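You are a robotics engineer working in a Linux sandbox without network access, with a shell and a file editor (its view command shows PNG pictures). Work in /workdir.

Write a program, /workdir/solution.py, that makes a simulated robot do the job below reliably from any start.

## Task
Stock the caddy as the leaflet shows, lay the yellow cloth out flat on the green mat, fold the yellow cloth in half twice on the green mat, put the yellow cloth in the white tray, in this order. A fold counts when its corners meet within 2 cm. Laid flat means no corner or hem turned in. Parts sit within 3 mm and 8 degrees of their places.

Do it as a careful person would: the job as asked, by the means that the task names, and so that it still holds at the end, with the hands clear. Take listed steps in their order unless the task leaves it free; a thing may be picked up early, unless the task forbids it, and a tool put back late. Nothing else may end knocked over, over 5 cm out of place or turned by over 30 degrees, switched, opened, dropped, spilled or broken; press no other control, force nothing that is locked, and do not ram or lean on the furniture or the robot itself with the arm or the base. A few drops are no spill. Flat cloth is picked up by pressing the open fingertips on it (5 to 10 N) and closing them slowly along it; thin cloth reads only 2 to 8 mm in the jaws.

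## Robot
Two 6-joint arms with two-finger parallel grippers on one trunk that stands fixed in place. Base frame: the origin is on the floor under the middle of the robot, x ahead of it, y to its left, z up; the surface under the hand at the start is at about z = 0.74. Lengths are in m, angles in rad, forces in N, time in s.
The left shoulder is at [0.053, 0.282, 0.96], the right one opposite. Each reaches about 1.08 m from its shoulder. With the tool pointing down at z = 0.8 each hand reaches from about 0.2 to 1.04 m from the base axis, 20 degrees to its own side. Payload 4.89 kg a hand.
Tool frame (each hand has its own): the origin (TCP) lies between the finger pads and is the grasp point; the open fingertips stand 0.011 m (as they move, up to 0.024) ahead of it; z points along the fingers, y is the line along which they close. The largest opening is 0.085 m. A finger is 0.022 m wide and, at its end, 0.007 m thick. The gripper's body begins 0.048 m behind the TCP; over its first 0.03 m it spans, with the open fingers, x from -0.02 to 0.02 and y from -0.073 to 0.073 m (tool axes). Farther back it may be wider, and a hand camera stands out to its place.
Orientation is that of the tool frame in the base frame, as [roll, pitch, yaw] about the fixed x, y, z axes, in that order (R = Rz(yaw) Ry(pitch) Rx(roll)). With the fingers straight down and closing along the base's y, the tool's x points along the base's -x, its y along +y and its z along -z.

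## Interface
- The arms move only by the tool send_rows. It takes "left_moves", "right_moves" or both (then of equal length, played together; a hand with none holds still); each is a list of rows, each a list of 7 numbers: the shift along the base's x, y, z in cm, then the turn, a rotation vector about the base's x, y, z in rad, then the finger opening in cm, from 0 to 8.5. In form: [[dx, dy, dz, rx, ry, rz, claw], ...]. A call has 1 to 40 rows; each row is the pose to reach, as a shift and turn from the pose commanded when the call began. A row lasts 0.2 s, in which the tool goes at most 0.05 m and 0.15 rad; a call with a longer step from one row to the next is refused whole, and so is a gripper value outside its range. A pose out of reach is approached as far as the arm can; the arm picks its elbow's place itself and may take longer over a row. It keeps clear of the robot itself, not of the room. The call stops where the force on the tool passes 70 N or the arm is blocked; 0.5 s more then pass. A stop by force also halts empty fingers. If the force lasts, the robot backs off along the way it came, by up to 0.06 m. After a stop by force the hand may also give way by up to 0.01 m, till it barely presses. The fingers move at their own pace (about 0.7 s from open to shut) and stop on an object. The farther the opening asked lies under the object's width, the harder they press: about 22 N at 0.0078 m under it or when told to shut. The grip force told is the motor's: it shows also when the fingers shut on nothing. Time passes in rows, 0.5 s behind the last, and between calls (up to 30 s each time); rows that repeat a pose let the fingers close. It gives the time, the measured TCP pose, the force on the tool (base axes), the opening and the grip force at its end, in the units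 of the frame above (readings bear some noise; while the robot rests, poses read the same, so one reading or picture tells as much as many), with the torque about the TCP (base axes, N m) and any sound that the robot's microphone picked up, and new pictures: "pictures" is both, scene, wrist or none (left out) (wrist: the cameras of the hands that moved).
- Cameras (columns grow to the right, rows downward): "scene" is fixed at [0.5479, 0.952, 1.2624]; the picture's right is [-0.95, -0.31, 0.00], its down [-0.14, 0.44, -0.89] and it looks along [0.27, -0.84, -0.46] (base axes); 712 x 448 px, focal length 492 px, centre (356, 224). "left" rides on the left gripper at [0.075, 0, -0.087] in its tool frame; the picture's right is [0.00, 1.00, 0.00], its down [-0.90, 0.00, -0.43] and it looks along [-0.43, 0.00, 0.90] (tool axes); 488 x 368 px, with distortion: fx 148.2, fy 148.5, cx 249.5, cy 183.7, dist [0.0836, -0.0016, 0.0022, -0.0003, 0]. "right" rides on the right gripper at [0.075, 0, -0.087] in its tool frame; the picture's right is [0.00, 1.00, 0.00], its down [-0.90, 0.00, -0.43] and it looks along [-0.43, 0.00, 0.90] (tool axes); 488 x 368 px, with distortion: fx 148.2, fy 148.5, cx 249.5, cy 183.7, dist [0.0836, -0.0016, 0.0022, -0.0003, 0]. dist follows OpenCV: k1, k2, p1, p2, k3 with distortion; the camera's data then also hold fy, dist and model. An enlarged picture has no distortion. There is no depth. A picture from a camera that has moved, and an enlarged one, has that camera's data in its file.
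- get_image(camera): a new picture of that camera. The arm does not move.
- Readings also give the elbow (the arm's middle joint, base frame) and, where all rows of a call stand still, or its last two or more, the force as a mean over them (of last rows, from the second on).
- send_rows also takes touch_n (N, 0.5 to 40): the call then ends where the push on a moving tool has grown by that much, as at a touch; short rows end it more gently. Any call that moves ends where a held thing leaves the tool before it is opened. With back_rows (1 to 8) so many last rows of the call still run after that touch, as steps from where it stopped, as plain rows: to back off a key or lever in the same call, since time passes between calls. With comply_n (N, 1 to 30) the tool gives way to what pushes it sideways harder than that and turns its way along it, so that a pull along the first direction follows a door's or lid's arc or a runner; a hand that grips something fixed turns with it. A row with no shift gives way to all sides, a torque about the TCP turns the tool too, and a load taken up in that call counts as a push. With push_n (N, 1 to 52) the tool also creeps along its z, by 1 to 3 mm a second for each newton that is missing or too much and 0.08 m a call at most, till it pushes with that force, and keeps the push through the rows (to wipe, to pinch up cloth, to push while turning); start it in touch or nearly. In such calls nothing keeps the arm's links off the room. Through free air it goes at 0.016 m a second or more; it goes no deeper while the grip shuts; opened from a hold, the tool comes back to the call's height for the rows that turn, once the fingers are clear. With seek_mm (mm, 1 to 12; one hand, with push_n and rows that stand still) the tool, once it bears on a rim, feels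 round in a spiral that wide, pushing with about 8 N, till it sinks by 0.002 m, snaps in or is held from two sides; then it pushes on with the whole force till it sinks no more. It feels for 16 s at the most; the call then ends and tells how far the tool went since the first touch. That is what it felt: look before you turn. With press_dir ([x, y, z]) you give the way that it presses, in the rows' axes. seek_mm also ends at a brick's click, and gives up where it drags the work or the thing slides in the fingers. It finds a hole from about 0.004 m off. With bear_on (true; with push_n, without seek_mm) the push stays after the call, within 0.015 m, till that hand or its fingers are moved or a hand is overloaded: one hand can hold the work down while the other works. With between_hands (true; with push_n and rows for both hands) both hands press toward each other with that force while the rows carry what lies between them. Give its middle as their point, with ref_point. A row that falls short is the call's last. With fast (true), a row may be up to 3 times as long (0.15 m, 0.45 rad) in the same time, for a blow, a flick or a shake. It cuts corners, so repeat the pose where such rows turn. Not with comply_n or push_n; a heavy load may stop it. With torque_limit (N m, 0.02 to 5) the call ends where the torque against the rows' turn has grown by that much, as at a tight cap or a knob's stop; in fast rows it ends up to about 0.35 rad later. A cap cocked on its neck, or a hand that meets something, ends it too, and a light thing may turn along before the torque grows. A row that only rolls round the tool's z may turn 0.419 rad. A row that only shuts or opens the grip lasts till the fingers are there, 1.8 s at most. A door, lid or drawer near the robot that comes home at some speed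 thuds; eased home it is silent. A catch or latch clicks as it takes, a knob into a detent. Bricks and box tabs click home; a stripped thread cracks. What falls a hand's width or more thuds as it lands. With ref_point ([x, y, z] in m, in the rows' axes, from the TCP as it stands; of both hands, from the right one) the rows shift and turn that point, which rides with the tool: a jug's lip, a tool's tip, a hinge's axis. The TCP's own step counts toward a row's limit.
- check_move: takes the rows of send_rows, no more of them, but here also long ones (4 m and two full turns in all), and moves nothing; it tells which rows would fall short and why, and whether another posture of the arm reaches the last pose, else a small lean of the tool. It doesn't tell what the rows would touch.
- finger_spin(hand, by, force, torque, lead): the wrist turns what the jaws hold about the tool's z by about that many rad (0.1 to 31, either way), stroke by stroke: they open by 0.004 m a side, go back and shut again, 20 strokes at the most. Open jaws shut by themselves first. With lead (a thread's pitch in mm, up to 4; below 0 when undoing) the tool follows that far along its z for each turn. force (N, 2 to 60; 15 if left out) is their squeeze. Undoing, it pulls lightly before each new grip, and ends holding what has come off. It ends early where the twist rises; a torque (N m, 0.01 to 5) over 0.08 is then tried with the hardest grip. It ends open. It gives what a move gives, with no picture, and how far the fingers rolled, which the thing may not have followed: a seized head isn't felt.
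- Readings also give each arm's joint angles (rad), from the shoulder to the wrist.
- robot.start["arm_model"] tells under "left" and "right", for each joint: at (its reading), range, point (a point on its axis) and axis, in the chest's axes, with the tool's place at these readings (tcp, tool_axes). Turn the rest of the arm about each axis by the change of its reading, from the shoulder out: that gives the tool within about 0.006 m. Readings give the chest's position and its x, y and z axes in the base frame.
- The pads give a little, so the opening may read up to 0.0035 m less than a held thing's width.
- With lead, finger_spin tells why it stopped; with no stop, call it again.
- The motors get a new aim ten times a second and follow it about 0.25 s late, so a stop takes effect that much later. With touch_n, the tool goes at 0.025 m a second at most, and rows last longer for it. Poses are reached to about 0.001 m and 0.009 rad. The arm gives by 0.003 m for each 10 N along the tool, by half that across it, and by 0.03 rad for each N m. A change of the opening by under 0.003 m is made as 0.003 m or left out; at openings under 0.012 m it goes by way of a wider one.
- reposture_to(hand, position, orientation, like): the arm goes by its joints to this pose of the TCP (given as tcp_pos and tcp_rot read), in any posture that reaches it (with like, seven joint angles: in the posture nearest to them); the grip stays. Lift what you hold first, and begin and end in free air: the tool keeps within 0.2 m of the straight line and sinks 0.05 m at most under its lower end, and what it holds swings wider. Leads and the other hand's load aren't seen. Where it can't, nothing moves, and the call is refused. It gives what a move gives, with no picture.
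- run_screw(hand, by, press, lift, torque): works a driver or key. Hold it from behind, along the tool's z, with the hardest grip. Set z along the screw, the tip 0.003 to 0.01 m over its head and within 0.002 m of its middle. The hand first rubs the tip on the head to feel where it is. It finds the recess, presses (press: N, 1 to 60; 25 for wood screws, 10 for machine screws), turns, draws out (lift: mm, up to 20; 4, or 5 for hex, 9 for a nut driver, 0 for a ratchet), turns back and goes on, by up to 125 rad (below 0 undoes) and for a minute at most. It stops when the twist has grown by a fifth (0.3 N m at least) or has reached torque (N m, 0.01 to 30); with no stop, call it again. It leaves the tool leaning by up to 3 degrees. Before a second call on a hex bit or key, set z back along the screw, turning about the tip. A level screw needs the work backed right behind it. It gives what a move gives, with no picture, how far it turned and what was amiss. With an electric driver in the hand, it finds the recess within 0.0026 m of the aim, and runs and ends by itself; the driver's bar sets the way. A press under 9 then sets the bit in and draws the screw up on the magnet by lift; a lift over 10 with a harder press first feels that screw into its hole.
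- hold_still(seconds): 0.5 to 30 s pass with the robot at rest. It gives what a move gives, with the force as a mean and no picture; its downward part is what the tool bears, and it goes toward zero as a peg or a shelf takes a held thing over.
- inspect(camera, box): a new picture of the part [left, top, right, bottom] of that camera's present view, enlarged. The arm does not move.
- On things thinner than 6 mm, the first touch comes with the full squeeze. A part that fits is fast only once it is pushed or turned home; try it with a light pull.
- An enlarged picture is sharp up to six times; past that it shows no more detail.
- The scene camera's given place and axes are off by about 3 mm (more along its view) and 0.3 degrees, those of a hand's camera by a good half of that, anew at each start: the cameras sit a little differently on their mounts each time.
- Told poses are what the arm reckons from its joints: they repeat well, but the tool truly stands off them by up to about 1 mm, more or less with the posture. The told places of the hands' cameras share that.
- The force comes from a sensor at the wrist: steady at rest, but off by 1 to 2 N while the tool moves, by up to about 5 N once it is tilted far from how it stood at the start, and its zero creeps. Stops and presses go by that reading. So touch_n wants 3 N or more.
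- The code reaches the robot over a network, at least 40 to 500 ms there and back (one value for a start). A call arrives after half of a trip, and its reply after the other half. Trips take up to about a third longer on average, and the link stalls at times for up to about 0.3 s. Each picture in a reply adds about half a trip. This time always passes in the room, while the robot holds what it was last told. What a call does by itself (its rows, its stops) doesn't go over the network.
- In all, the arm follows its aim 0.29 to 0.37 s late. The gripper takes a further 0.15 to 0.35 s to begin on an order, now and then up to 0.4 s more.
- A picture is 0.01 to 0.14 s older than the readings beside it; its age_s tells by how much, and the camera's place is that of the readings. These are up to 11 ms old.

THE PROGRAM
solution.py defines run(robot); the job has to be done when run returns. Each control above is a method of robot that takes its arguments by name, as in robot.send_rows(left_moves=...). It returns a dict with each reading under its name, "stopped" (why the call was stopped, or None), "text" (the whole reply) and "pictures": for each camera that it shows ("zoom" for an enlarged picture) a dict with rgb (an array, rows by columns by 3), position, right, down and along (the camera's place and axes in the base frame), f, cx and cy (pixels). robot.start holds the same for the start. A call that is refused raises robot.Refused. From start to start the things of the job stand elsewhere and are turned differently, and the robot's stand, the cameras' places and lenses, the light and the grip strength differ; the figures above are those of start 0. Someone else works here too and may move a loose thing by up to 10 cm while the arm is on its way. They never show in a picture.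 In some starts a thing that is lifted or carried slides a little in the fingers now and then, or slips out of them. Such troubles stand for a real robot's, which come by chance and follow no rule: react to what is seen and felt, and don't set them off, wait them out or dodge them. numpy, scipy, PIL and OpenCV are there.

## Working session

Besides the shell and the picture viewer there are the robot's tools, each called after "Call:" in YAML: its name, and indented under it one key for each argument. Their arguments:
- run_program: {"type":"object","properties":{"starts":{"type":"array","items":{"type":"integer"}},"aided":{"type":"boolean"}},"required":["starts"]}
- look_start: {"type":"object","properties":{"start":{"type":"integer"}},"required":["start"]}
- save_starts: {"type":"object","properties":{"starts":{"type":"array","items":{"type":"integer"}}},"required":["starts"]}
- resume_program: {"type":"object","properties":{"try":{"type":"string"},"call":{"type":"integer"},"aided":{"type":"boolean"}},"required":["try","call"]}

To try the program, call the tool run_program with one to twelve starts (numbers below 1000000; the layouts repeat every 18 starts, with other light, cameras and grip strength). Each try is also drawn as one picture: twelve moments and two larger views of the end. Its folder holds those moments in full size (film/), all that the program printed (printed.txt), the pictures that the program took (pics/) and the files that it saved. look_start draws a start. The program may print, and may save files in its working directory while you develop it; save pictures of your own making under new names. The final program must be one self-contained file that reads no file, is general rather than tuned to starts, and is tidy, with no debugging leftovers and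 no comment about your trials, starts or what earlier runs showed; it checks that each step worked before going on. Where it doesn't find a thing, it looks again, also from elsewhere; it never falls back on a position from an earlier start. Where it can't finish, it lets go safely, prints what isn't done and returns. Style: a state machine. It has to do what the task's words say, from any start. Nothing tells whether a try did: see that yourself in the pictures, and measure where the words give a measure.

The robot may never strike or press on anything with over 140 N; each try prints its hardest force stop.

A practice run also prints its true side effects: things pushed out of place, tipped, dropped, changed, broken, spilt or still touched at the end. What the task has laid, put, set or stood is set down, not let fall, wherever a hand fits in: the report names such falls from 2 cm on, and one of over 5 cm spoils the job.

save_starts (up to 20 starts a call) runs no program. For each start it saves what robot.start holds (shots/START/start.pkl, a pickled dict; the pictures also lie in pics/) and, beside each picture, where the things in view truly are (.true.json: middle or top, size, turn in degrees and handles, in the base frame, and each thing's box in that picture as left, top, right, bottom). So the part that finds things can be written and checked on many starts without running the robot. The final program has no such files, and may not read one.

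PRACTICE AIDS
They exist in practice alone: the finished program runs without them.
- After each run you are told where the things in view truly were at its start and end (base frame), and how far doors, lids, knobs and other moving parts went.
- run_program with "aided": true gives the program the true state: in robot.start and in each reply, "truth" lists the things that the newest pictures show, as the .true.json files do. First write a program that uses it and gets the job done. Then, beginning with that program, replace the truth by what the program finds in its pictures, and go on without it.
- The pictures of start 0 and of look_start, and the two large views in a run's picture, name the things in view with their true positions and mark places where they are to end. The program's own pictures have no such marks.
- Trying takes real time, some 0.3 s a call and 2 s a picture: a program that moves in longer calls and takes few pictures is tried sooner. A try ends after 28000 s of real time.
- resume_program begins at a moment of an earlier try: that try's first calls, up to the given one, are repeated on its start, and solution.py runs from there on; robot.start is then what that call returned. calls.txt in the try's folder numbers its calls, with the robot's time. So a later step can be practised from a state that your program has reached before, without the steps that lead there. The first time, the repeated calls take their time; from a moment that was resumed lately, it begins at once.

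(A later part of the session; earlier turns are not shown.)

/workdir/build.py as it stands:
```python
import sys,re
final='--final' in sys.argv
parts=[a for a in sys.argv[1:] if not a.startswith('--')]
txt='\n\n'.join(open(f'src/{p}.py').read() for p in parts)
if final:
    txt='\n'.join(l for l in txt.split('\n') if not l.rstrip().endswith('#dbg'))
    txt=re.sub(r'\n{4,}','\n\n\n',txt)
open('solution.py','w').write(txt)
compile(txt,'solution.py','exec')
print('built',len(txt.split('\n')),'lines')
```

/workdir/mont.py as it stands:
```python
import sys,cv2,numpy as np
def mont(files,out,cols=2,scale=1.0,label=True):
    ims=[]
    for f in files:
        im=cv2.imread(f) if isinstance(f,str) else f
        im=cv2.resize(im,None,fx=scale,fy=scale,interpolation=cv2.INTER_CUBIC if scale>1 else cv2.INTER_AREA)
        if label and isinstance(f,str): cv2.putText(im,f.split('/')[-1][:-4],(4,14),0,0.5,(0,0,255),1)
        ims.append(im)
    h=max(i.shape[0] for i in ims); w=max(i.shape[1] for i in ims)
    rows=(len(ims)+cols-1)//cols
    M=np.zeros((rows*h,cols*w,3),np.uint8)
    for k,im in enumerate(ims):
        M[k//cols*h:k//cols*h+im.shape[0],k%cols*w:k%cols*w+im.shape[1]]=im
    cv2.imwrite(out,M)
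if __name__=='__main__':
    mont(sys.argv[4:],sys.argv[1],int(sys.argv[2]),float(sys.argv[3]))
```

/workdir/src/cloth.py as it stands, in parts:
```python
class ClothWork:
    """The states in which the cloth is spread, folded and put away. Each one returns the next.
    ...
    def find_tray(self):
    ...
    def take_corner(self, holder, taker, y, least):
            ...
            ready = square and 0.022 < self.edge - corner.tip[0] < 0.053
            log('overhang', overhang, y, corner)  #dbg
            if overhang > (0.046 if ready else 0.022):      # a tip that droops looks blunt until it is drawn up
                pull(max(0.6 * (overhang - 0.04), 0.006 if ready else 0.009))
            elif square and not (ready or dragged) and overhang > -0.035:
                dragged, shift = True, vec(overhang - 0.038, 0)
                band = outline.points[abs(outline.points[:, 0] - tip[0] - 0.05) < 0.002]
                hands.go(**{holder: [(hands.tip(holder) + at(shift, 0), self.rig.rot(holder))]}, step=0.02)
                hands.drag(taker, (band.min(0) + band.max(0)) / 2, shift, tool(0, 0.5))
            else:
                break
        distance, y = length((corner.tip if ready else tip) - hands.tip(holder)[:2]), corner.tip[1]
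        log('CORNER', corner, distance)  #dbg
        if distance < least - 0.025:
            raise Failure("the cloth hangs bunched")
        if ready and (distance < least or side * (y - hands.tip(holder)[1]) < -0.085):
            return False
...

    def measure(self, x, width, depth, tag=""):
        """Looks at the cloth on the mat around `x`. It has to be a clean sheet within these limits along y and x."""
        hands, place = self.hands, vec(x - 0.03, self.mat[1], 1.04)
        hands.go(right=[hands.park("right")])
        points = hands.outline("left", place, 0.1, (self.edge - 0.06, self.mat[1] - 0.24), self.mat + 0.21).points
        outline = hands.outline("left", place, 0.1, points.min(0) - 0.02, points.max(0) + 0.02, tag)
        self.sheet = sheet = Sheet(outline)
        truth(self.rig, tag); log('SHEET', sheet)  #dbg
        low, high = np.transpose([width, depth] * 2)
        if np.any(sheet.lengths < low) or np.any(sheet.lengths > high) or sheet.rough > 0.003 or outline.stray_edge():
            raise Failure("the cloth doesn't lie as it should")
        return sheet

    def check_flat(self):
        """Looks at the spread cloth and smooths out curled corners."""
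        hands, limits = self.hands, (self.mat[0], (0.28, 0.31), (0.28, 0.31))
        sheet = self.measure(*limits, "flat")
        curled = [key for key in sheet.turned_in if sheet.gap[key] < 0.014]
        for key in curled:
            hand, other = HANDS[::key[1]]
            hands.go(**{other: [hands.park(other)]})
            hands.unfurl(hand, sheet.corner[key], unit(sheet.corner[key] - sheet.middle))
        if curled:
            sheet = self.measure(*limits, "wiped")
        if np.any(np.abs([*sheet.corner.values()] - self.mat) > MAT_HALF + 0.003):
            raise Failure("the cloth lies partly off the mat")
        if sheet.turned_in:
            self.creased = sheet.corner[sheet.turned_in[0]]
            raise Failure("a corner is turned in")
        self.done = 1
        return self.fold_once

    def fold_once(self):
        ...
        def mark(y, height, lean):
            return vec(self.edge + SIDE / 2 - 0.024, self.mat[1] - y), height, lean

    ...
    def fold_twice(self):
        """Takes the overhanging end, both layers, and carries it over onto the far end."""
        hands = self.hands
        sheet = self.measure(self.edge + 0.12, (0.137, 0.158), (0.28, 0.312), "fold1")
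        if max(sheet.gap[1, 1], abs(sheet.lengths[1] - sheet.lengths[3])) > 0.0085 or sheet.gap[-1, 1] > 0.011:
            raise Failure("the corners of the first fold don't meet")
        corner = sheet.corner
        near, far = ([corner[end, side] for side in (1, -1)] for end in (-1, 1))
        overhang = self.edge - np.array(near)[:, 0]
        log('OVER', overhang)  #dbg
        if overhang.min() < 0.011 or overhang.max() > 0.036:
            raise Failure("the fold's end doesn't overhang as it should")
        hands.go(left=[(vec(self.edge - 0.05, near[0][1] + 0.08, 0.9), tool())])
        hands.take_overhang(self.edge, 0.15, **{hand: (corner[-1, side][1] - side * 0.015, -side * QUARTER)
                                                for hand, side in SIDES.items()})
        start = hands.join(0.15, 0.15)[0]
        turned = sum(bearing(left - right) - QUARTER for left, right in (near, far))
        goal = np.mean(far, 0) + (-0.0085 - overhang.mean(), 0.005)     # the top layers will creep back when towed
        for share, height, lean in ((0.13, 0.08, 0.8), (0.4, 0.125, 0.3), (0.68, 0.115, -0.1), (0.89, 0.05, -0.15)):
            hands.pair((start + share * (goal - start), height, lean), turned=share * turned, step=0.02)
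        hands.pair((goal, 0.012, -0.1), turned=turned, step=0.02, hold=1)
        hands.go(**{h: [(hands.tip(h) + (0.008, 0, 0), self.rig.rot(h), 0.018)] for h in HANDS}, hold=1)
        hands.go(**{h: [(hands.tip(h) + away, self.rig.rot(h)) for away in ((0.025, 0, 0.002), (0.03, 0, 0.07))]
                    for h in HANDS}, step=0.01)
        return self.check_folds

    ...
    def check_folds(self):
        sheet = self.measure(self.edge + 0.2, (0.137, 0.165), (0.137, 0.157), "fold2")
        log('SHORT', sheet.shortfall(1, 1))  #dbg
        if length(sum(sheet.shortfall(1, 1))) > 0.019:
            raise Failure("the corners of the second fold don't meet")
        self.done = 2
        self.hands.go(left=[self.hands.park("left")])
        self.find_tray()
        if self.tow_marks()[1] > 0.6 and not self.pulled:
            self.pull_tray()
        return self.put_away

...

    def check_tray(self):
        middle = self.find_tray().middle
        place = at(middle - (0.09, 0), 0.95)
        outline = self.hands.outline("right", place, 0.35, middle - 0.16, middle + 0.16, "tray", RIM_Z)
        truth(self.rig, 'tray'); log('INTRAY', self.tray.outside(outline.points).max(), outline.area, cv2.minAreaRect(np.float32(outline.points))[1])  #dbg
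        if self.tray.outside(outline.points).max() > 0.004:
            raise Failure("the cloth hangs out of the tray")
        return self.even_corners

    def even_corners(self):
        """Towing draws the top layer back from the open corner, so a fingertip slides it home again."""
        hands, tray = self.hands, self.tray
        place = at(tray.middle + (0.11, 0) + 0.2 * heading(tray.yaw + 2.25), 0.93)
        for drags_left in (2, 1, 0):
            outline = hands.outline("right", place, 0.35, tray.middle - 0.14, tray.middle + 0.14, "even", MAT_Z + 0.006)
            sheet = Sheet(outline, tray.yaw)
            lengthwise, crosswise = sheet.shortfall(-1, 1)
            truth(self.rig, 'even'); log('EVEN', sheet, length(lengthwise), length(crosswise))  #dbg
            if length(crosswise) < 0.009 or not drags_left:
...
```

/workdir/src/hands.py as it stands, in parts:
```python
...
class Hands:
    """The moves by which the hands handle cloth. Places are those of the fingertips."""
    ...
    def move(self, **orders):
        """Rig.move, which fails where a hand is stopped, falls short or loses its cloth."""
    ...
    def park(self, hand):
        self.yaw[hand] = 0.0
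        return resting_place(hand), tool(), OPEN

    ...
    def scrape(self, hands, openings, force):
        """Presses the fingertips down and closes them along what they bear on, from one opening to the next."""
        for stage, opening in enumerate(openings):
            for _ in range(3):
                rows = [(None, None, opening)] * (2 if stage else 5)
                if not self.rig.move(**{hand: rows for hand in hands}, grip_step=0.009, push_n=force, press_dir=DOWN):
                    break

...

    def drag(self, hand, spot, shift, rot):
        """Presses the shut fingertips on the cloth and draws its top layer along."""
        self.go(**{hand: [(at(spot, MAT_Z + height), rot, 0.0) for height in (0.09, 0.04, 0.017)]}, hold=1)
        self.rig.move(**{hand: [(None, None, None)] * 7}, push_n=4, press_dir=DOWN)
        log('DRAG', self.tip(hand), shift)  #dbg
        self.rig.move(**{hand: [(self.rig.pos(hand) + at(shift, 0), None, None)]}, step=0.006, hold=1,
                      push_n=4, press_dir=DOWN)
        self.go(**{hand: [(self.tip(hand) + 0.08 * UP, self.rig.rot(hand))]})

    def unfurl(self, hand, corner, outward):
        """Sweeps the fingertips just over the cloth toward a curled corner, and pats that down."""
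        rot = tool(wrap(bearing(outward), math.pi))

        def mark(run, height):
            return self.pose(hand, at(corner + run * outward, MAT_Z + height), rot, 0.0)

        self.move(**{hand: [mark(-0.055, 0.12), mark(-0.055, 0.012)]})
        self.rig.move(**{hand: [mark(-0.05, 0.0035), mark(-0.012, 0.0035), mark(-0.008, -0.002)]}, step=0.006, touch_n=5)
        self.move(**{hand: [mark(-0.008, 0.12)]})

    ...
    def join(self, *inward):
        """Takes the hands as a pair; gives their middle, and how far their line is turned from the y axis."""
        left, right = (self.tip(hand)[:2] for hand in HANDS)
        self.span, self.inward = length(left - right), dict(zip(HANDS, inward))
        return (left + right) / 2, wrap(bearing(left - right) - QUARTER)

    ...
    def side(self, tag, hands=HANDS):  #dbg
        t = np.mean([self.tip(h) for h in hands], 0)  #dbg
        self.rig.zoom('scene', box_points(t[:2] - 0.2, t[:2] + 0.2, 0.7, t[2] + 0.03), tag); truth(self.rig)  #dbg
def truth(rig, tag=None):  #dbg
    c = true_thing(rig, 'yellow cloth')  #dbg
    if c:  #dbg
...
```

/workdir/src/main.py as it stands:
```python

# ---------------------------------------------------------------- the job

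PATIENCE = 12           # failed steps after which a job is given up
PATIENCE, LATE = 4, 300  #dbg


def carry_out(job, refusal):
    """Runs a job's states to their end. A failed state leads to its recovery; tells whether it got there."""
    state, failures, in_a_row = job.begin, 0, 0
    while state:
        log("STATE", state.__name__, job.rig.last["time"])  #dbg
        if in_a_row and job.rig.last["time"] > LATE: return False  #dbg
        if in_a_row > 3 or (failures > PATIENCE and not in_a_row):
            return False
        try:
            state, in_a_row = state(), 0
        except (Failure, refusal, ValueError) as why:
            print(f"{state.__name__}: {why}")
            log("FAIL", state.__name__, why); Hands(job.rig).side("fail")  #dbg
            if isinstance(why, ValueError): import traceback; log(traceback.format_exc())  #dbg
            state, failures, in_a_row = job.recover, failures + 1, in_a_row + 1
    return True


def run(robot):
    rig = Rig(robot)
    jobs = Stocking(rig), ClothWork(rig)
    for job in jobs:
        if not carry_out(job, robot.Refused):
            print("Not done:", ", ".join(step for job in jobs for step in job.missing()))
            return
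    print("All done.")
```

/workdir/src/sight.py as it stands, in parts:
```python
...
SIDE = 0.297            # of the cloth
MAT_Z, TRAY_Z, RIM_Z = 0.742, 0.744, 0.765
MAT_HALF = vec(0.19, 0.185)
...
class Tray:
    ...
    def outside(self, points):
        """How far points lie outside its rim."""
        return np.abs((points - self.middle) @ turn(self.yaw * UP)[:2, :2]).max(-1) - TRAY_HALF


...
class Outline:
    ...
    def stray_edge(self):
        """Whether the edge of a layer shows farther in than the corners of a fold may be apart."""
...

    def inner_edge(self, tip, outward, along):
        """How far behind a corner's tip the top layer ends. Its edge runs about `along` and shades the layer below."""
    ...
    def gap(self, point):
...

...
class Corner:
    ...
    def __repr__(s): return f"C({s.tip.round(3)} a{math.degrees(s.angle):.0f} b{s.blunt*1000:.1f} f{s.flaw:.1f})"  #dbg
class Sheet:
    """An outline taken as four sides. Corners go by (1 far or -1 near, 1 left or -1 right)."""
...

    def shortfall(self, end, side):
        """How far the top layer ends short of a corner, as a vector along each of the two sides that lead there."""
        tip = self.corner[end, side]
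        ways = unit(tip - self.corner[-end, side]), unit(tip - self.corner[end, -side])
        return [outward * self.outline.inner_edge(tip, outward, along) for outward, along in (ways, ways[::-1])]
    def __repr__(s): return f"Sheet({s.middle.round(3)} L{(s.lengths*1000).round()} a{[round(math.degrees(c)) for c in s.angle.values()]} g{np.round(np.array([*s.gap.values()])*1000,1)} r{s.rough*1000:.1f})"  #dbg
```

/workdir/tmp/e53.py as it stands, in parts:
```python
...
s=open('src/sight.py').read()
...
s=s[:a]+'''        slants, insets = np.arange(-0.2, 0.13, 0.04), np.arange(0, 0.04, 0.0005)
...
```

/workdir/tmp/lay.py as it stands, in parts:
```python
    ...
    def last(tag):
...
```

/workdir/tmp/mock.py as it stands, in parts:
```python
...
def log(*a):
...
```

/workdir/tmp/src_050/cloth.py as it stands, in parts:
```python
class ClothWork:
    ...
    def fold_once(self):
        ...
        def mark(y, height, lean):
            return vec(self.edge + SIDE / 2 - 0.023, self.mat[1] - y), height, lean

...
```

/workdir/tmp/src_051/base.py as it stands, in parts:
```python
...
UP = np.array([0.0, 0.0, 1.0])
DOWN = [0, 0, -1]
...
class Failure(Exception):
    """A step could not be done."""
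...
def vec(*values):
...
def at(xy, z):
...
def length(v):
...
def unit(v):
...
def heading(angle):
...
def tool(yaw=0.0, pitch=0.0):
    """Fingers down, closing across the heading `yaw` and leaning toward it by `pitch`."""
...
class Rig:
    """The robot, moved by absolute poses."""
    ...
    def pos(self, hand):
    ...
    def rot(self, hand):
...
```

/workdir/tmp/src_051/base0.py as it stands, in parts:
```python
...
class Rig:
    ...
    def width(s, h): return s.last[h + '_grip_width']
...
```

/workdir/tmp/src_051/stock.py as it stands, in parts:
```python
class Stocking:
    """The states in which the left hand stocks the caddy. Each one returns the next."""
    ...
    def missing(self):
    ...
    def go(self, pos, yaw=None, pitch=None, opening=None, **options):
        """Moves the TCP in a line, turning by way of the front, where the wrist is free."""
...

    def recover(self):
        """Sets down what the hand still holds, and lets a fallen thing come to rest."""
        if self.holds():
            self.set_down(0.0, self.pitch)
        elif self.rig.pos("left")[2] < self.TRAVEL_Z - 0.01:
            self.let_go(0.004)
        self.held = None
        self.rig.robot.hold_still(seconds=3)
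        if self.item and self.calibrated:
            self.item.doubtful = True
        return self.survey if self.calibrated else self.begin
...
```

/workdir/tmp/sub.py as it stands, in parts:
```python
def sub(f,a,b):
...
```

```bash
cd /workdir && cat > tmp/e54.py <<'EOF'
import sys; sys.path.insert(0,'tmp')
from sub import sub
def between(f,a,b,new):
    f='src/'+f+'.py'; s=open(f).read(); assert s.count(a)==1 and s.count(b)==1,(a,b); i,j=s.index(a),s.index(b); open(f,'w').write(s[:i]+new+s[j:])
between('hands','    def drag(self','    def unfurl(self','''    def drag(self, hand, spot, shift):
        """Presses the fingertips on the cloth and draws it along."""
        self.go(**{hand: [(at(spot, MAT_Z + height), tool(0, 0.5), 0.016) for height in (0.09, 0.04, 0.014)]}, hold=1)
        self.scrape([hand], [0.016], 5)
        log('DRAG', self.tip(hand), shift)  #dbg
        goal = self.rig.pos(hand) + at(shift, 0)
        self.rig.move(**{hand: [(goal, None, None)]}, step=0.006, hold=1, push_n=5, press_dir=DOWN)
        self.go(**{hand: [(self.tip(hand) + 0.08 * UP, self.rig.rot(hand))]})

''')
sub('cloth',', shift, tool(0, 0.5))',', shift)')
sub('cloth','self.edge + SIDE / 2 - 0.024,','self.edge + SIDE / 2 - 0.023,')
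between('cloth','    def measure(self','    def check_flat(self','''    def measure(self, x, width, depth, tag=""):
        """Looks at the cloth on the mat around `x`. It has to be a clean sheet within these limits along y and x."""
        hands, (low, high) = self.hands, np.transpose([width, depth] * 2)
        hands.go(right=[hands.park("right")])
        for place in (vec(x - 0.03, self.mat[1], 1.04), vec(x + 0.05, self.mat[1] + 0.06, 1.06)):
            points = hands.outline("left", place, 0.1, (self.edge - 0.06, self.mat[1] - 0.24), self.mat + 0.21).points
            outline = hands.outline("left", place, 0.1, points.min(0) - 0.02, points.max(0) + 0.02, tag)
            self.sheet = sheet = Sheet(outline)
            truth(self.rig, tag); log('SHEET', sheet)  #dbg
            if np.all((low < sheet.lengths) & (sheet.lengths < high)) and sheet.rough < 0.003:
                if not outline.stray_edge():
                    return sheet
                break
        raise Failure("the cloth doesn't lie as it should")

''')
sub('cloth','(0.137, 0.158), (0.28, 0.312)','(0.137, 0.155), (0.28, 0.312)')
sub('cloth','''        start = hands.join(0.15, 0.15)[0]
''','''        if self.rig.width("left") > 0.006:
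            raise Failure("the corners are curled up in the jaws")
        start = hands.join(0.15, 0.15)[0]
''')
sub('cloth','''        goal = np.mean(far, 0) + (-0.0085 - overhang.mean(), 0.005)     # the top layers will creep back when towed
''','''        flap = max(overhang.mean(), SIDE + self.edge - np.mean(far, 0)[0] - 0.006)      # it looks shorter if it droops
        goal = np.mean(far, 0) + (-0.0085 - flap, 0.005)        # the top layers will creep back when towed
''')
sub('cloth','''        sheet = self.measure(self.edge + 0.2, (0.137, 0.165), (0.137, 0.157), "fold2")
        log('SHORT', sheet.shortfall(1, 1))  #dbg
        if length(sum(sheet.shortfall(1, 1))) > 0.019:
            raise''','''        """The top layers must neither end short of the corner that lies under them nor pass far beyond it."""
        lowest = self.sheet.corner[1, 1]
        sheet = self.measure(self.edge + 0.2, (0.137, 0.165), (0.137, 0.16), "fold2")
        log('SHORT', sheet.shortfall(1, 1), sheet.corner[1, 1] - lowest)  #dbg
        if max(sheet.shortfall(1, 1), length(sheet.corner[1, 1] - lowest)) > MEETING:
            raise''')
between('cloth','    def check_tray(self','    def recover(self','''    def check_tray(self):
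        """The cloth has to lie inside the rim. Its corners are seen from the open side, where the layers show."""
        hands, tray = self.hands, self.find_tray()
        low, high = tray.middle - 0.16, tray.middle + 0.16
        outline = hands.outline("right", at(tray.middle - (0.09, 0), 0.95), 0.35, low, high, "tray", RIM_Z)
        truth(self.rig, 'tray'); log('INTRAY', tray.outside(outline.points).max())  #dbg
        if tray.outside(outline.points).max() > 0.004:
            raise Failure("the cloth hangs out of the tray")
        aside = at(tray.middle + (0.11, 0) + 0.2 * heading(tray.yaw + 2.25), 0.93)
        sheet = Sheet(hands.outline("right", aside, 0.35, low + 0.02, high - 0.02, "even", TRAY_Z + 0.004), tray.yaw)
        truth(self.rig, 'even'); log('EVEN', sheet, sheet.shortfall(-1, 1))  #dbg
        if sheet.shortfall(-1, 1) > MEETING or outline.stray_edge():
            raise Failure("the folds have come apart")
        self.done = 3
        hands.go(right=[hands.park("right")])
        return None

''')
between('sight','    def shortfall(self','    def __repr__(s): return f"Sheet','''    def shortfall(self, end, side):
        """How far the top layer ends short of the others at a corner."""
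        tip = self.corner[end, side]
        ways = unit(tip - self.corner[-end, side]), unit(tip - self.corner[end, -side])
        return length([self.outline.inner_edge(tip, *pair) for pair in (ways, ways[::-1])]) - self.gap[end, side] / 2
''')
sub('sight','''MAT_Z, TRAY_Z''','''MEETING = 0.018         # how far apart the corners of a fold may be seen to lie
MAT_Z, TRAY_Z''')
open('src/main.py','w').write('''

# ---------------------------------------------------------------- the job

PATIENCE = 2400         # seconds after which a failed step is no longer tried anew
PATIENCE = 1250  #dbg


def carry_out(job, refusal):
    """Runs a job's states to their end. A failed state leads to its recovery; tells whether it got there."""
    state, in_a_row, late = job.begin, 0, False
    while state:
        log("STATE", state.__name__, job.rig.last["time"])  #dbg
        if in_a_row > 3 or (late and not in_a_row):
            return False
        try:
            state, in_a_row = state(), 0
        except (Failure, refusal, ValueError) as why:
            print(f"{state.__name__}: {why}")
            log("FAIL", state.__name__, why); Hands(job.rig).side("fail")  #dbg
            if isinstance(why, ValueError): import traceback; log(traceback.format_exc())  #dbg
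            state, in_a_row, late = job.recover, in_a_row + 1, job.rig.last["time"] > PATIENCE
    return True


def run(robot):
    rig = Rig(robot)
    jobs = Stocking(rig), ClothWork(rig)
    for job in jobs:
        if not carry_out(job, robot.Refused):
            print("Not done:", ", ".join(step for job in jobs for step in job.missing()))
            return
    print("All done.")
''')
EOF
python3 tmp/e54.py; timeout 200 python3 tmp/mock.py runs/052_start72 flat check_flat 2>&1 | grep -v INNER| tail -25 | cut -c1-200; cat src/stock.py
```

```text
STATE fold_once
PINCH {'left': 0.004, 'right': 0.004}
SPAN F 0.2926081469987652
STATE fold_twice
RES fold1 [4, 5, 291, 294, 294, 297] [[0.871, 0.074, 0.743], [0.868, 0.076, 0.744], [0.574, 0.07, 0.735], [0.577, 0.07, 0.731]] 0.51 0.753
SHEET Sheet([0.725 0.004] L[147. 295. 148. 295.] a[78, 97, 93, 89] g[1.3 4.1 3.8 2.8] r0.7)
STRAY [0.0245]
OVER [0.0174 0.0151]
EDGE {'left': 0.004, 'right': 0.004} 1.1 0.0
STATE check_folds
RES fold2 [3, 7, 8, 8, 9, 9] [[0.869, 0.075, 0.743], [0.867, 0.077, 0.744], [0.875, 0.08, 0.744], [0.869, 0.079, 0.75]] 0.27 0.757
SHEET Sheet([0.802 0.007] L[152. 154. 149. 146.] a[89, 91, 90, 91] g[2.9 2.4 2.8 1.2] r0.4)
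STRAY [0.0191]
SHORT 0.0021025385525398513 [0.0041 0.0046]
TRAY 0.9386953115463257 [ 0.9969 -0.3387] 0.35460183660255273 {'name': 'white tray', 'top': [0.999, -0.338, 0.744], 'size': [0.21, 0.21], 'yaw': -70.0}
STATE put_away
TOWGRIP 0.004 0.36
RES grip [2, 4, 4, 9, 11, 11] [[0.863, 0.069, 0.743], [0.861, 0.07, 0.744], [0.864, 0.072, 0.745], [0.854, 0.07, 0.75]] 0.2 0.782
STATE check_tray
TRAY 0.885496199131012 [ 0.9974 -0.3382] 0.35460183660255273 {'name': 'white tray', 'top': [0.999, -0.338, 0.744], 'size': [0.21, 0.21], 'yaw': -70.0}
RES tray [1, 4, 5, 15, 16, 16] [[0.907, -0.298, 0.745], [0.91, -0.297, 0.747], [0.91, -0.296, 0.748], [0.914, -0.311, 0.752]] 0.23 0.782
INTRAY -0.028880503729592485
RES even [1, 4, 5, 15, 16, 16] [[0.907, -0.298, 0.745], [0.91, -0.297, 0.747], [0.91, -0.296, 0.748], [0.914, -0.311, 0.752]] 0.23 0.782
EVEN Sheet([ 0.999 -0.346] L[122. 157. 161. 124.] a[51, 101, 90, 100] g[6.9 7.2 8.4 8.2] r4.1) 0.01706182062452613
STRAY [0.0243]


class Stocking:
    """The states in which the left hand stocks the caddy. Each one returns the next."""

    TRAVEL_Z = 0.93         # the TCP's height for passing over everything
    CARRY_Z = 0.882         # the same for the foot of a carried thing
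    LOOKOUTS = ((0.72, 0.12), (0.7, 0.52), (0.86, 0.33), (0.86, 0.62), (0.88, 0.05), (0.74, -0.15))
    WRIST = ((0.13, 0.042), (0.16, 0.042), (0.19, 0.045), (0.22, 0.055), (0.26, 0.06))     # balls behind the TCP
    HANDY = 1.9             # a thing that lies with its head this way can be stood up in one turn

    def __init__(self, rig):
        self.rig = rig
        self.items = cleaning_set()
        self.caddy = Caddy(self.items, rig.palette["left"])
        self.yaw = self.pitch = 0.0
        self.item = self.plan = self.held = None
        self.calibrated = self.surveyed = False
        self.turns = 0

    def missing(self):
        return [f"stocking the {item.name}" for item in self.items if not item.stocked]

    def go(self, pos, yaw=None, pitch=None, opening=None, **options):
        """Moves the TCP in a line, turning by way of the front, where the wrist is free."""
        rig, start = self.rig, self.rig.pos("left")
        yaw, pitch = self.yaw if yaw is None else yaw, self.pitch if pitch is None else pitch
        count = max(1, math.ceil(abs(yaw - self.yaw) / 0.8))
        way = []
        for t in np.arange(1, count + 1) / count:
            place = start + t * (pos - start)
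            rot = tool(self.yaw + t * (yaw - self.yaw), self.pitch + t * (pitch - self.pitch))
            way.append((place, rig.within_reach("left", place, rot), opening))
        self.yaw, self.pitch = yaw, pitch
        stop = rig.move(left=way, **options)
        if stop and "touch_n" not in options:
            raise Failure(stop)
        return stop

    def rise(self, above=0.0):
        pos = self.rig.pos("left")
        if pos[2] < self.TRAVEL_Z + above - 0.01:
            rot = self.rig.within_reach("left", at(pos, self.TRAVEL_Z + above), self.rig.rot("left"))
            if self.rig.move(left=[(at(pos, self.TRAVEL_Z + above), rot, None)]):
                raise Failure("the hand can't rise")

    def free_spot(self):
        return self.caddy.middle + (-0.18, -0.36)

    def room(self, tcps, rots, opening, beside):
        """For each pose of the hand, its least distance from all but the thing `beside`; -1 out of reach."""
        hull = hand_hull(opening)
        padding = np.r_[np.zeros(len(hull)), [radius for _, radius in self.WRIST]]
        hull = np.vstack([hull, [(0, 0, -behind) for behind, _ in self.WRIST]])
        points = tcps[:, None] + np.einsum("nij,kj->nki", rots, hull)
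        posts = np.array([post for item in self.items if item is not beside for post in item.posts()])
        posts = posts[np.argsort(np.linalg.norm(posts[:, :2] - tcps[0, :2], axis=1))[:70]]
        outside = np.linalg.norm(points[:, :, None, :2] - posts[:, :2], axis=-1) - posts[:, 2]
        above = points[:, :, None, 2] - posts[:, 3]
        gaps = np.where(above > 0, np.hypot(np.maximum(outside, 0), above), outside).min(2) - padding
        floor = points[..., 2] - padding - np.where(self.caddy.covers(points, 0.004), CADDY_Z, TABLE_Z)
        fits = [self.rig.reaches("left", p, r) and self.rig.reaches("left", p + 0.06 * UP, r) for p, r in zip(tcps, rots)]
        return np.where(fits, np.minimum(np.minimum(gaps, 3 * floor).min(1), 0.012), -1)

    def grip_point(self, item, foot, rot):
        """Where the TCP is when the hand, turned as `rot`, holds the item standing at `foot`."""
        dip = 0.011 * abs(rot[2, 0])
        reach = fingertip(item.width) - 0.008
        return foot + (item.grip + dip + 0.008 * -rot[2, 2]) * UP - reach * rot[:, 2]

    def plan_grip(self, item):
        """The yaw for taking, the pitch and the yaw for putting that leave the hand the most room."""
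        ends = [(item.foot, item.yaw, 0.014), (self.caddy.seat(item), self.caddy.yaw + QUARTER, item.play)]
        plans = []
        for pitch in (0.52, -0.52) if item.tall else (0, 0.15, -0.15, 0.3, -0.3, 0.45, -0.45):
            choices = []
            for foot, along, play in ends:
                yaws = np.arange(-2.7, 2.71, 0.15) if item.round else wrap(along + vec(0, math.pi))
                rots = np.array([tool(yaw, pitch) for yaw in yaws])
                tcps = np.array([self.grip_point(item, foot, rot) for rot in rots])
                choices.append((yaws, self.room(tcps, rots, item.width + play, item)))
            (take, take_gaps), (put, put_gaps) = choices
            gaps = np.minimum.outer(take_gaps, put_gaps)
            worth = (gaps + 0.2 * np.add.outer(take_gaps, put_gaps) - 0.005 * abs(pitch)
                     - 0.0005 * (abs(np.subtract.outer(take, put)) + abs(take)[:, None]))
            i, j = np.unravel_index(worth.argmax(), worth.shape)
            plans.append((worth[i, j], gaps[i, j], take[i], pitch, put[j]))
        _, gap, *plan = max(plans)
        log('PLAN', item.name, gap, np.array(plan))  #dbg
        self.gap = gap  #dbg
        if gap < -0.004:
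            raise Failure(f"no room to handle the {item.name}")
        return plan

    def fallen_point(self, item, level, rot):
        """Where the TCP is when the hand, turned as `rot`, holds the item at a level as it lies."""
        tip = item.foot + level * item.frame[:, 2] + 0.008 * rot[:, 2]
        ground = max(item.points()[:, 2].min(), TABLE_Z + 0.001)
        tip[2] = max(tip[2], ground + 0.003 + 0.011 * abs(rot[2, 0]))
        return tip - fingertip(item.widths(level, 0.011).max()) * rot[:, 2]

    def fallen_grips(self, item):
        """The grips on a fallen thing that leave the hand room, as (room, level, opening, yaw, pitch)."""
        free = item.round and item.frame[2, 2] < -0.9
        yaws = np.arange(-2.7, 2.71, 0.45) if free else wrap(bearing(item.closing()) + vec(QUARTER, -QUARTER))
        angles = list(itertools.product(yaws, np.linspace(-0.9, 0.9, 19)))
        rots = np.array([tool(*pair) for pair in angles])
        for level in item.holds():
            opening = min(item.widths(level, 0.025).max() + 0.012, OPEN)
            tcps = np.array([self.fallen_point(item, level, rot) for rot in rots])
            for room, tcp, rot, pair in zip(self.room(tcps, rots, opening, item), tcps, rots, angles):
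                x, _, z = ((item.points() - tcp) @ rot).T
                at_palm = np.any(z < np.where(abs(x) < 0.03, -0.044, -0.07))
                at_leaflet = (tcp - 0.25 * rot[:, 2])[0] > max(self.caddy.middle[0], tcp[0]) + 0.03
                if room > 0 and not at_palm and not at_leaflet:
                    yield room, level, opening, *pair

    def plan_turn(self, item):
        """A grip on a fallen thing, with the yaw and pitch that set it down upright or else a step nearer to that."""
        axis, spot = item.frame[:, 2], self.free_spot()
        goals = ((0, 0), (QUARTER, self.HANDY), (-QUARTER, self.HANDY - math.pi), (QUARTER, 0), (math.pi, 0))
        plans = []
        for room, level, opening, yaw, pitch in self.fallen_grips(item):
            held = (item.points() - self.fallen_point(item, level, tool(yaw, pitch))) @ tool(yaw, pitch)
            for rank, (tilt, end_yaw) in enumerate(goals):
                end_pitch = wrap(pitch + math.atan2(axis[:2] @ heading(yaw), axis[2]) - tilt)
                if -0.5 < end_pitch < 0.78:
                    rot = tool(end_yaw, end_pitch)
                    tcp = at(spot, TABLE_Z + 0.002 - (held @ rot[2]).min())
                    if self.room(tcp[None], rot[None], opening, item)[0] > 0.003:
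                        worth = room - 0.005 * max(abs(pitch), abs(end_pitch)) - 0.1 * abs(level - item.waist)
                        plans.append((room > 0.004, -rank, worth, (level, opening, yaw, pitch, end_yaw, end_pitch)))
                        break
        log('TURN', item.name, len(plans), *([max(plans)[1], max(plans)[2], np.array(max(plans)[3])] if plans else []))  #dbg
        return max(plans)[-1] if plans else None

    def calibrate(self):
        """Finds how the hand's camera sits on its mount, from the caddy's rings seen at three yaws."""
        rig, caddy = self.rig, self.caddy
        sights = []
        for yaw in (0.0, 1.4, -1.4):
            self.go(at(caddy.middle - (0.05, 0), self.TRAVEL_Z), yaw, 0.0, OPEN, hold=1)
            view = rig.zoom("left", caddy.corners(0.005), "calib")
            sights += [(view, item, view.pixels(point)) for item, point in caddy.rings(view).items()]
        if len(sights) < 12:
            raise Failure("the caddy's rings don't show")

        def misfit(x):
            caddy.middle, caddy.yaw = x[6:8], x[8]
            misses = [(view.shifted(x[:6]).on_level(pixel, CADDY_Z) - caddy.pocket(item))[:2] / 0.0003
                      for view, item, pixel in sights]
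            return np.concatenate([*misses, x[:3] / 0.002, x[3:6] / 0.004])

        best = optimize.least_squares(misfit, vec(*np.zeros(6), *caddy.middle, caddy.yaw), x_scale=0.001, loss="soft_l1")
        log('CALIB', len(sights), best.x * 1000, np.abs(misfit(best.x)).max())  #dbg
        rig.error["left"], caddy.middle, caddy.yaw = best.x[:6], best.x[6:8], best.x[8]
        self.calibrated = True

    def begin(self):
        self.rig.learn_colours()
        self.rig.move(right=[(resting_place("right"), tool(), OPEN)])
        return self.survey

    def look_from(self, x, y):
        self.go(vec(x, y, 1.02), 0.0, 0.0, OPEN, hold=1)
        return self.rig.zoom("left", box_points((x - 0.2, y - 0.27), (x + 0.25, y + 0.27), TABLE_Z), "survey")

    def survey(self):
        """Looks over the bench for the caddy and all that isn't in it yet, from more places where one doesn't show."""
        self.rise()
        views = [self.look_from(*place) for place in self.LOOKOUTS[:3]]
        found = [item for item in self.items if item.stocked]
        if not self.calibrated or 2 * len(self.caddy.rings(views[2])) < len(self.items) - len(found):
            self.caddy.search(views[2])
            for item in found:
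                self.caddy.enter(item)
        for item in sorted(self.items, key=lambda item: item.colour == "black"):
            if item.stocked:
                item.doubtful |= item.share(views[2]) < 0.3
            else:
                before = item.foot
                item.doubtful |= not item.upright
                if item.search(views, found, before if item.doubtful else None) < 0.55:
                    views += [self.look_from(*place) for place in self.LOOKOUTS[len(views):]]
                    item.search(views, found, before)
                item.doubtful |= item.share(*views) < 0.45 or (before is not None and length(item.foot - before) > 0.008)
                log('FOUND', item.name, item.share(*views), off(self.rig, item), item.doubtful)  #dbg
                found.append(item)
        if not self.calibrated:
            self.calibrate()
        self.surveyed = True
        return self.examine

    def examine(self):
        """Looks from three sides at each thing that may have fallen over."""
        rig, caddy = self.rig, self.caddy
        for item in (item for item in self.items if item.doubtful):
            views, guess = [], item.middle[:2]
            self.rise()
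            for offset in ((-0.06, 0), (0.13, 0.15), (0.13, -0.15)):
                place = np.minimum(guess + offset, (caddy.middle[0] + 0.06, 1))
                self.go(at(place, self.TRAVEL_Z), 0.0, 0.0, OPEN, hold=1)
                views.append(rig.zoom("left", box_points(guess - 0.09, guess + 0.09, CADDY_Z), "examine"))
            item.fit_fallen(views)
            log('EXAM', item.name, item.share(*views), item.middle, math.degrees(math.acos(item.frame[2, 2])), math.degrees(bearing(item.frame[:, 2])), true_thing(rig, item.name))  #dbg
            item.stocked = item.upright and length(item.foot - caddy.seat(item)) < 0.006
            if item.share(*views) < 0.5:
                item.decoys.append(guess)
                raise Failure(f"the {item.name} doesn't show")
            if item.upright:
                levels = (POCKET_Z, CADDY_Z) if caddy.covers(item.foot, 0) else (TABLE_Z,)
                item.foot = at(item.middle, min(levels, key=lambda z: abs(z - item.foot[2])))
                item.frame = turn(item.yaw * UP)
            item.doubtful = False
        return self.locate

    def locate(self):
        """Measures the next thing from above, after a look at its neighbours."""
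        rig = self.rig
        item = self.item = next((item for item in self.items if not item.stocked), None)
        if item is None:
            return self.inspect
        yaw = self.plan_grip(item)[0] if item.upright else 0.0
        self.rise()
        aside = 0.1 * (item.round and item.upright) * across(heading(yaw))  # shows its side; the jaws centre it that way
        self.go(at(item.middle[:2] + 0.07 * heading(yaw) + aside, self.TRAVEL_Z), yaw, 0.0, OPEN, hold=1)
        if not self.surveyed:
            view = rig.zoom("left", box_points(item.foot - 0.2, item.foot + 0.2, TABLE_Z), "around")
            for other in self.items:
                if not other.stocked and 0.08 < length((other.foot - view.position)[:2]) < 0.25:
                    log('  near', other.name, other.share(view))  #dbg
                    if other.share(view) < 0.3:
                        return self.survey
        self.surveyed = False
        reach = 0.05 if item.upright else 0.08
        view = rig.zoom("left", box_points(item.middle - reach, item.middle + reach, item.middle[2]), "top")
        moved = item.fit(view)
        log('TOP', item.name, item.share(view), moved, off(rig, item))  #dbg
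        if item.share(view) < 0.45 or moved > 0.02:
            raise Failure(f"the {item.name} isn't where it was")
        return self.take if item.upright else self.turn_up

    def grasp(self, tcp, width):
        """Goes down beside the thing and closes on it."""
        rig, item = self.rig, self.item
        if self.go(tcp, touch_n=6, hold=1):
            raise Failure(f"something is in the way at the {item.name}")
        rig.move(left=[(None, None, width - 0.012)], hold=2)
        log('GRIP', rig.width("left"))  #dbg
        if abs(rig.width("left") - width) > 0.008:
            raise Failure(f"missed the {item.name}")
        self.held = (item.points() - rig.pos("left")) @ rig.rot("left")

    def take(self):
        rig, item = self.rig, self.item
        yaw, pitch, _ = self.plan = self.plan_grip(item)
        grip = self.grip_point(item, item.foot, tool(yaw, pitch))
        top = item.foot[2] + item.height
        self.go(at(grip, max(0.905, top + 0.04)), yaw, pitch, item.width + 0.014)
        self.go(at(grip, top + 0.04), hold=1)
        view = rig.zoom("left", box_points(item.foot - 0.035, item.foot + 0.035, item.foot[2], top), "pre")
        moved = item.fit(view)
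        log('PRE', item.share(view), moved * 1000)  #dbg
        if item.share(view) < 0.45 or moved > 0.005:
            raise Failure(f"the {item.name} has moved")
        self.grasp(grip, item.width)
        return self.put

    def put(self):
        rig, item, caddy = self.rig, self.item, self.caddy
        _, pitch, yaw = self.plan

        def holding(z):
            return self.grip_point(item, at(caddy.pocket(item), z), tool(yaw, pitch))

        def foot_z():
            return rig.pos("left")[2] - holding(0)[2]

        self.go(at(rig.pos("left"), holding(self.CARRY_Z)[2]), step=0.03)
        DROP(self, holding(self.CARRY_Z), yaw)  #dbg
        self.go(holding(self.CARRY_Z), yaw, step=0.035, hold=1)
        rings = caddy.rings(rig.zoom("left", caddy.corners(0), "rings"))
        before = caddy.pocket(item)  #dbg
        if not rings:
            raise Failure("the caddy isn't where it was")
        caddy.settle(rings)
        log('RINGS', len(rings), (caddy.pocket(item) - before) * 1000, caddy.yaw)  #dbg
        if not item.round:
            yaw += wrap(caddy.yaw + QUARTER - yaw, math.pi)
        self.go(holding(CADDY_Z + 0.06), yaw)
        self.go(holding(CADDY_Z + 0.012), step=0.025, hold=1)
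        self.go(holding(POCKET_Z - 0.003), step=0.003, touch_n=5)
        log('DOWN', foot_z(), rig.force('left'))  #dbg
        if foot_z() > POCKET_Z + 0.008:
            rig.move(left=[(None, None, None)], hold=4, push_n=9, seek_mm=5, press_dir=[0, 0, -1])
            log('SEEK', foot_z(), (rig.pos('left') - holding(foot_z())) * 1000)  #dbg
        if foot_z() > POCKET_Z + 0.012:
            raise Failure(f"the {item.name} doesn't go into its pocket")
        if not self.holds():
            raise Failure(f"the {item.name} slipped from the hand")
        self.let_go(item.play)
        caddy.enter(item)
        view = rig.zoom("left", box_points(item.foot - 0.04, item.foot + 0.04, CADDY_Z, POCKET_Z + item.height), "seated")
        log('SEATED', item.share(view))  #dbg
        if item.share(view) < 0.3:
            item.stocked = False
            raise Failure(f"the {item.name} doesn't show in its pocket")
        self.turns = 0
        return self.locate

    def turn_up(self):
        """Takes a fallen thing and sets it down at the free spot, upright or nearer to that."""
        item = self.item
        self.turns += 1
        if self.turns > 12:
            raise Failure(f"the {item.name} won't stand")
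        plan = self.plan_turn(item)
        if plan is None or (self.turns % 3 == 0 and length(item.middle[:2] - self.free_spot()) > 0.08):
            return self.nudge
        level, opening, yaw, pitch, *end = plan
        grip = self.fallen_point(item, level, tool(yaw, pitch))
        self.go(at(grip, self.TRAVEL_Z), yaw, pitch, opening)
        self.go(grip + 0.05 * UP, step=0.02, hold=1)
        self.grasp(grip, item.widths(level, 0.011).max())
        self.set_down(*end)
        item.doubtful = True
        return self.examine

    def nudge(self):
        """Draws a fallen thing a little way into the open, with the fingertips on top of it."""
        item, strokes = self.item, []
        closing, width = item.closing(), item.widths(item.waist, 0.011).max()
        rot = tool(wrap(bearing(closing) + QUARTER, math.pi))
        for way in (closing, -closing, across(closing), -across(closing)):
            runs = np.outer((0.015, 0.025, 0.04), at(way, 0))
            gain = self.room(self.fallen_point(item, item.waist, rot) + runs, np.array([rot] * 3), width, item).sum()
            top = at(item.middle[:2] - 0.008 * way, item.points()[:, 2].max() + TIP + 0.003)
            for yaw in wrap(bearing(way) + vec(0, math.pi)):
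                room = self.room(top + runs - runs[0], np.array([tool(yaw)] * 3), 0.0, item).min()
                strokes.append((gain + 5 * room, top, way, yaw))
        _, top, way, yaw = max(strokes, key=lambda stroke: stroke[0])
        log('NUDGE', np.array([s[0] for s in strokes]), way, top)  #dbg
        self.go(at(top, self.TRAVEL_Z), yaw, 0.0, 0.0)
        self.go(top + 0.05 * UP)
        self.go(top, touch_n=6, hold=1)
        self.rig.move(left=[(None, None, None)] * 5 + [(self.rig.pos("left") + at(0.036 * way, 0), None, None)],
                      step=0.006, push_n=4, press_dir=[0, 0, -1])
        item.doubtful = True
        return self.examine

    def holds(self):
        return self.held is not None and self.rig.width("left") > self.rig.grip["left"] + 0.003

    def set_down(self, yaw, pitch):
        """Carries what the hand holds to the free spot and lowers it until it touches."""
        spot = self.free_spot()
        lowest = (self.held @ tool(yaw, pitch).T)[:, 2].min()
        self.rise(0.02)
        self.go(at(spot, self.TRAVEL_Z + 0.02), step=0.035, pitch=0.0)
        self.go(at(spot, TABLE_Z + 0.11), yaw, pitch)
        self.go(at(spot, TABLE_Z + 0.02 - lowest), step=0.025, hold=1)
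        self.go(at(spot, TABLE_Z - 0.015 - lowest), step=0.003, touch_n=5)
        log('SETDOWN', self.rig.pos('left')[2] + lowest, self.rig.force('left'))  #dbg
        self.item.foot, self.item.frame = at(spot, TABLE_Z), np.eye(3)
        self.let_go(0.016)

    def let_go(self, play):
        self.rig.move(left=[(None, None, min(self.rig.width("left") + play, OPEN))], hold=1)
        self.held = None
        self.rise()

    def inspect(self):
        """Checks that each thing sits in its pocket."""
        self.go(at(self.caddy.middle - (0.05, 0), 1.0), 0.0, 0.0, OPEN, hold=1)
        view = self.rig.zoom("left", self.caddy.corners(0.04), "stocked")
        for item in self.items:
            item.doubtful = item.share(view) < 0.45
            log('CHECK', item.name, item.share(view), off(self.rig, item), true_thing(self.rig, item.name))  #dbg
        self.item = None
        if any(item.doubtful for item in self.items):
            self.examine()
        return self.survey if self.missing() else None

    def recover(self):
        """Sets down what the hand still holds, and lets a fallen thing come to rest."""
        if self.holds():
            self.set_down(0.0, self.pitch)
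        elif self.rig.pos("left")[2] < self.TRAVEL_Z - 0.01:
            self.let_go(0.004)
        self.held = None
        self.rig.robot.hold_still(seconds=3)
        if self.item and self.calibrated:
            self.item.doubtful = True
        return self.survey if self.calibrated else self.begin
def DROP(*a): pass  #dbg
def off(rig, item):  #dbg
    t = true_thing(rig, item.name)  #dbg
    return None if t is None else (np.round((item.foot[:2] + item.frame[:2, 2] * item.height / 2 - t['centre'][:2]) * 1000, 1), None if item.round else round(wrap(math.degrees(item.yaw) - t['yaw'], 180), 1))  #dbg
```

```bash
cd /workdir && python3 tmp/nth.py 052 370 4 61,65,66,68,71,72,73,77 even:0; grep -h '^EVEN' runs/052*/log.txt | cut -c1-130 | awk 'NR%3==1'
```

```text
EVEN Sheet([ 0.994 -0.349] L[145. 143. 151. 147.] a[73, 87, 88, 87] g[0.5 1.6 3.6 2.9] r1.6) 0.0 0.0136
EVEN Sheet([ 0.977 -0.355] L[110. 130. 173. 153.] a[64, 111, 90, 90] g[ 2.4  2.5  6.1 20.9] r9.4) 0.0107 0.0116
EVEN Sheet([ 0.991 -0.374] L[150. 143. 158. 148.] a[77, 87, 89, 98] g[1.  0.5 2.5 6.3] r1.5) 0.0 0.0112
EVEN Sheet([ 0.985 -0.386] L[142. 146. 147. 142.] a[67, 83, 92, 90] g[0.3 0.6 6.5 3.3] r1.3) 0.0047 0.0116
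EVEN Sheet([ 0.949 -0.34 ] L[151. 151. 152. 135.] a[84, 103, 92, 95] g[1.6 3.9 3.5 2. ] r2.7) 0.0 0.0097
EVEN Sheet([ 0.991 -0.332] L[127. 156. 159. 126.] a[55, 94, 89, 99] g[10.7  7.5  7.   7.6] r4.9) 0.0047 0.0201
EVEN Sheet([ 1.023 -0.338] L[139. 147. 154. 144.] a[78, 89, 87, 94] g[1.5 1.  3.9 5.4] r1.6) 0.0025 0.0134
EVEN Sheet([ 1.039 -0.383] L[140. 146. 148. 142.] a[62, 84, 91, 90] g[6.1 0.6 3.8 2.9] r1.9) 0.0 0.0126
EVEN Sheet([ 1.02 -0.36] L[146. 148. 153. 141.] a[75, 85, 90, 90] g[2.  1.  3.  5.7] r1.5) 0.0 0.0112
```

View /workdir/tmp/m.png

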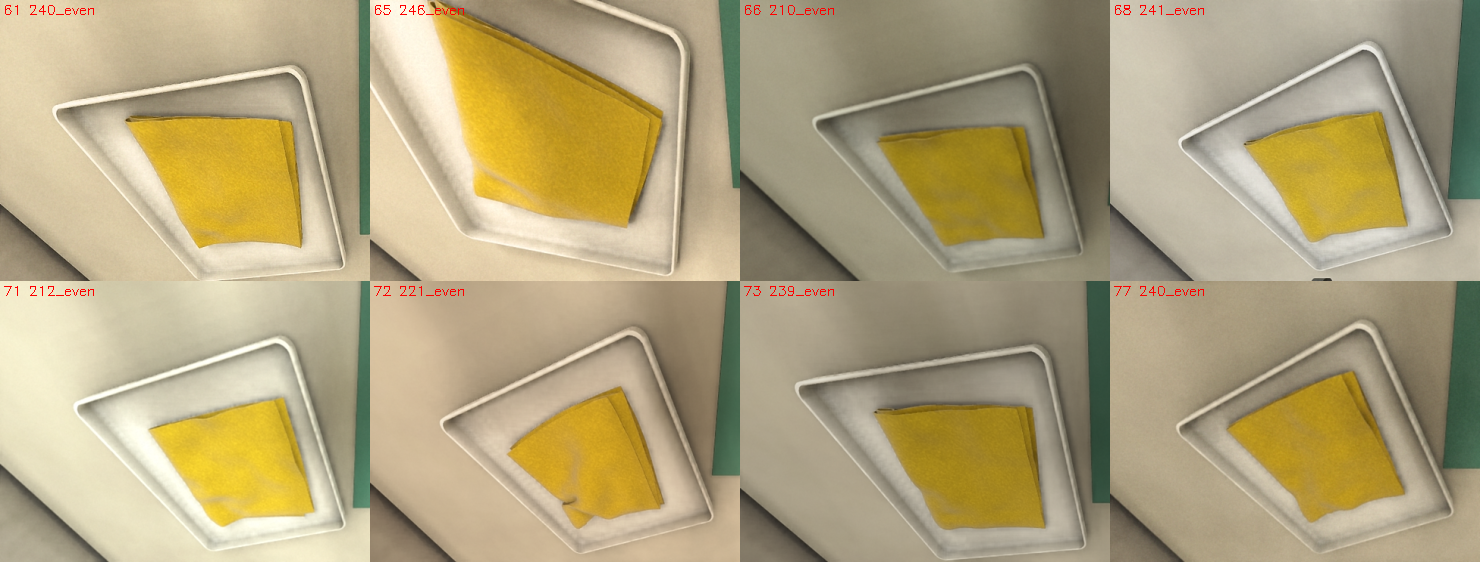

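```bash
cd /workdir && python3 build.py base colour items stock sight hands cloth main && cp -r src tmp/src_053
```

```text
built 1891 lines
```

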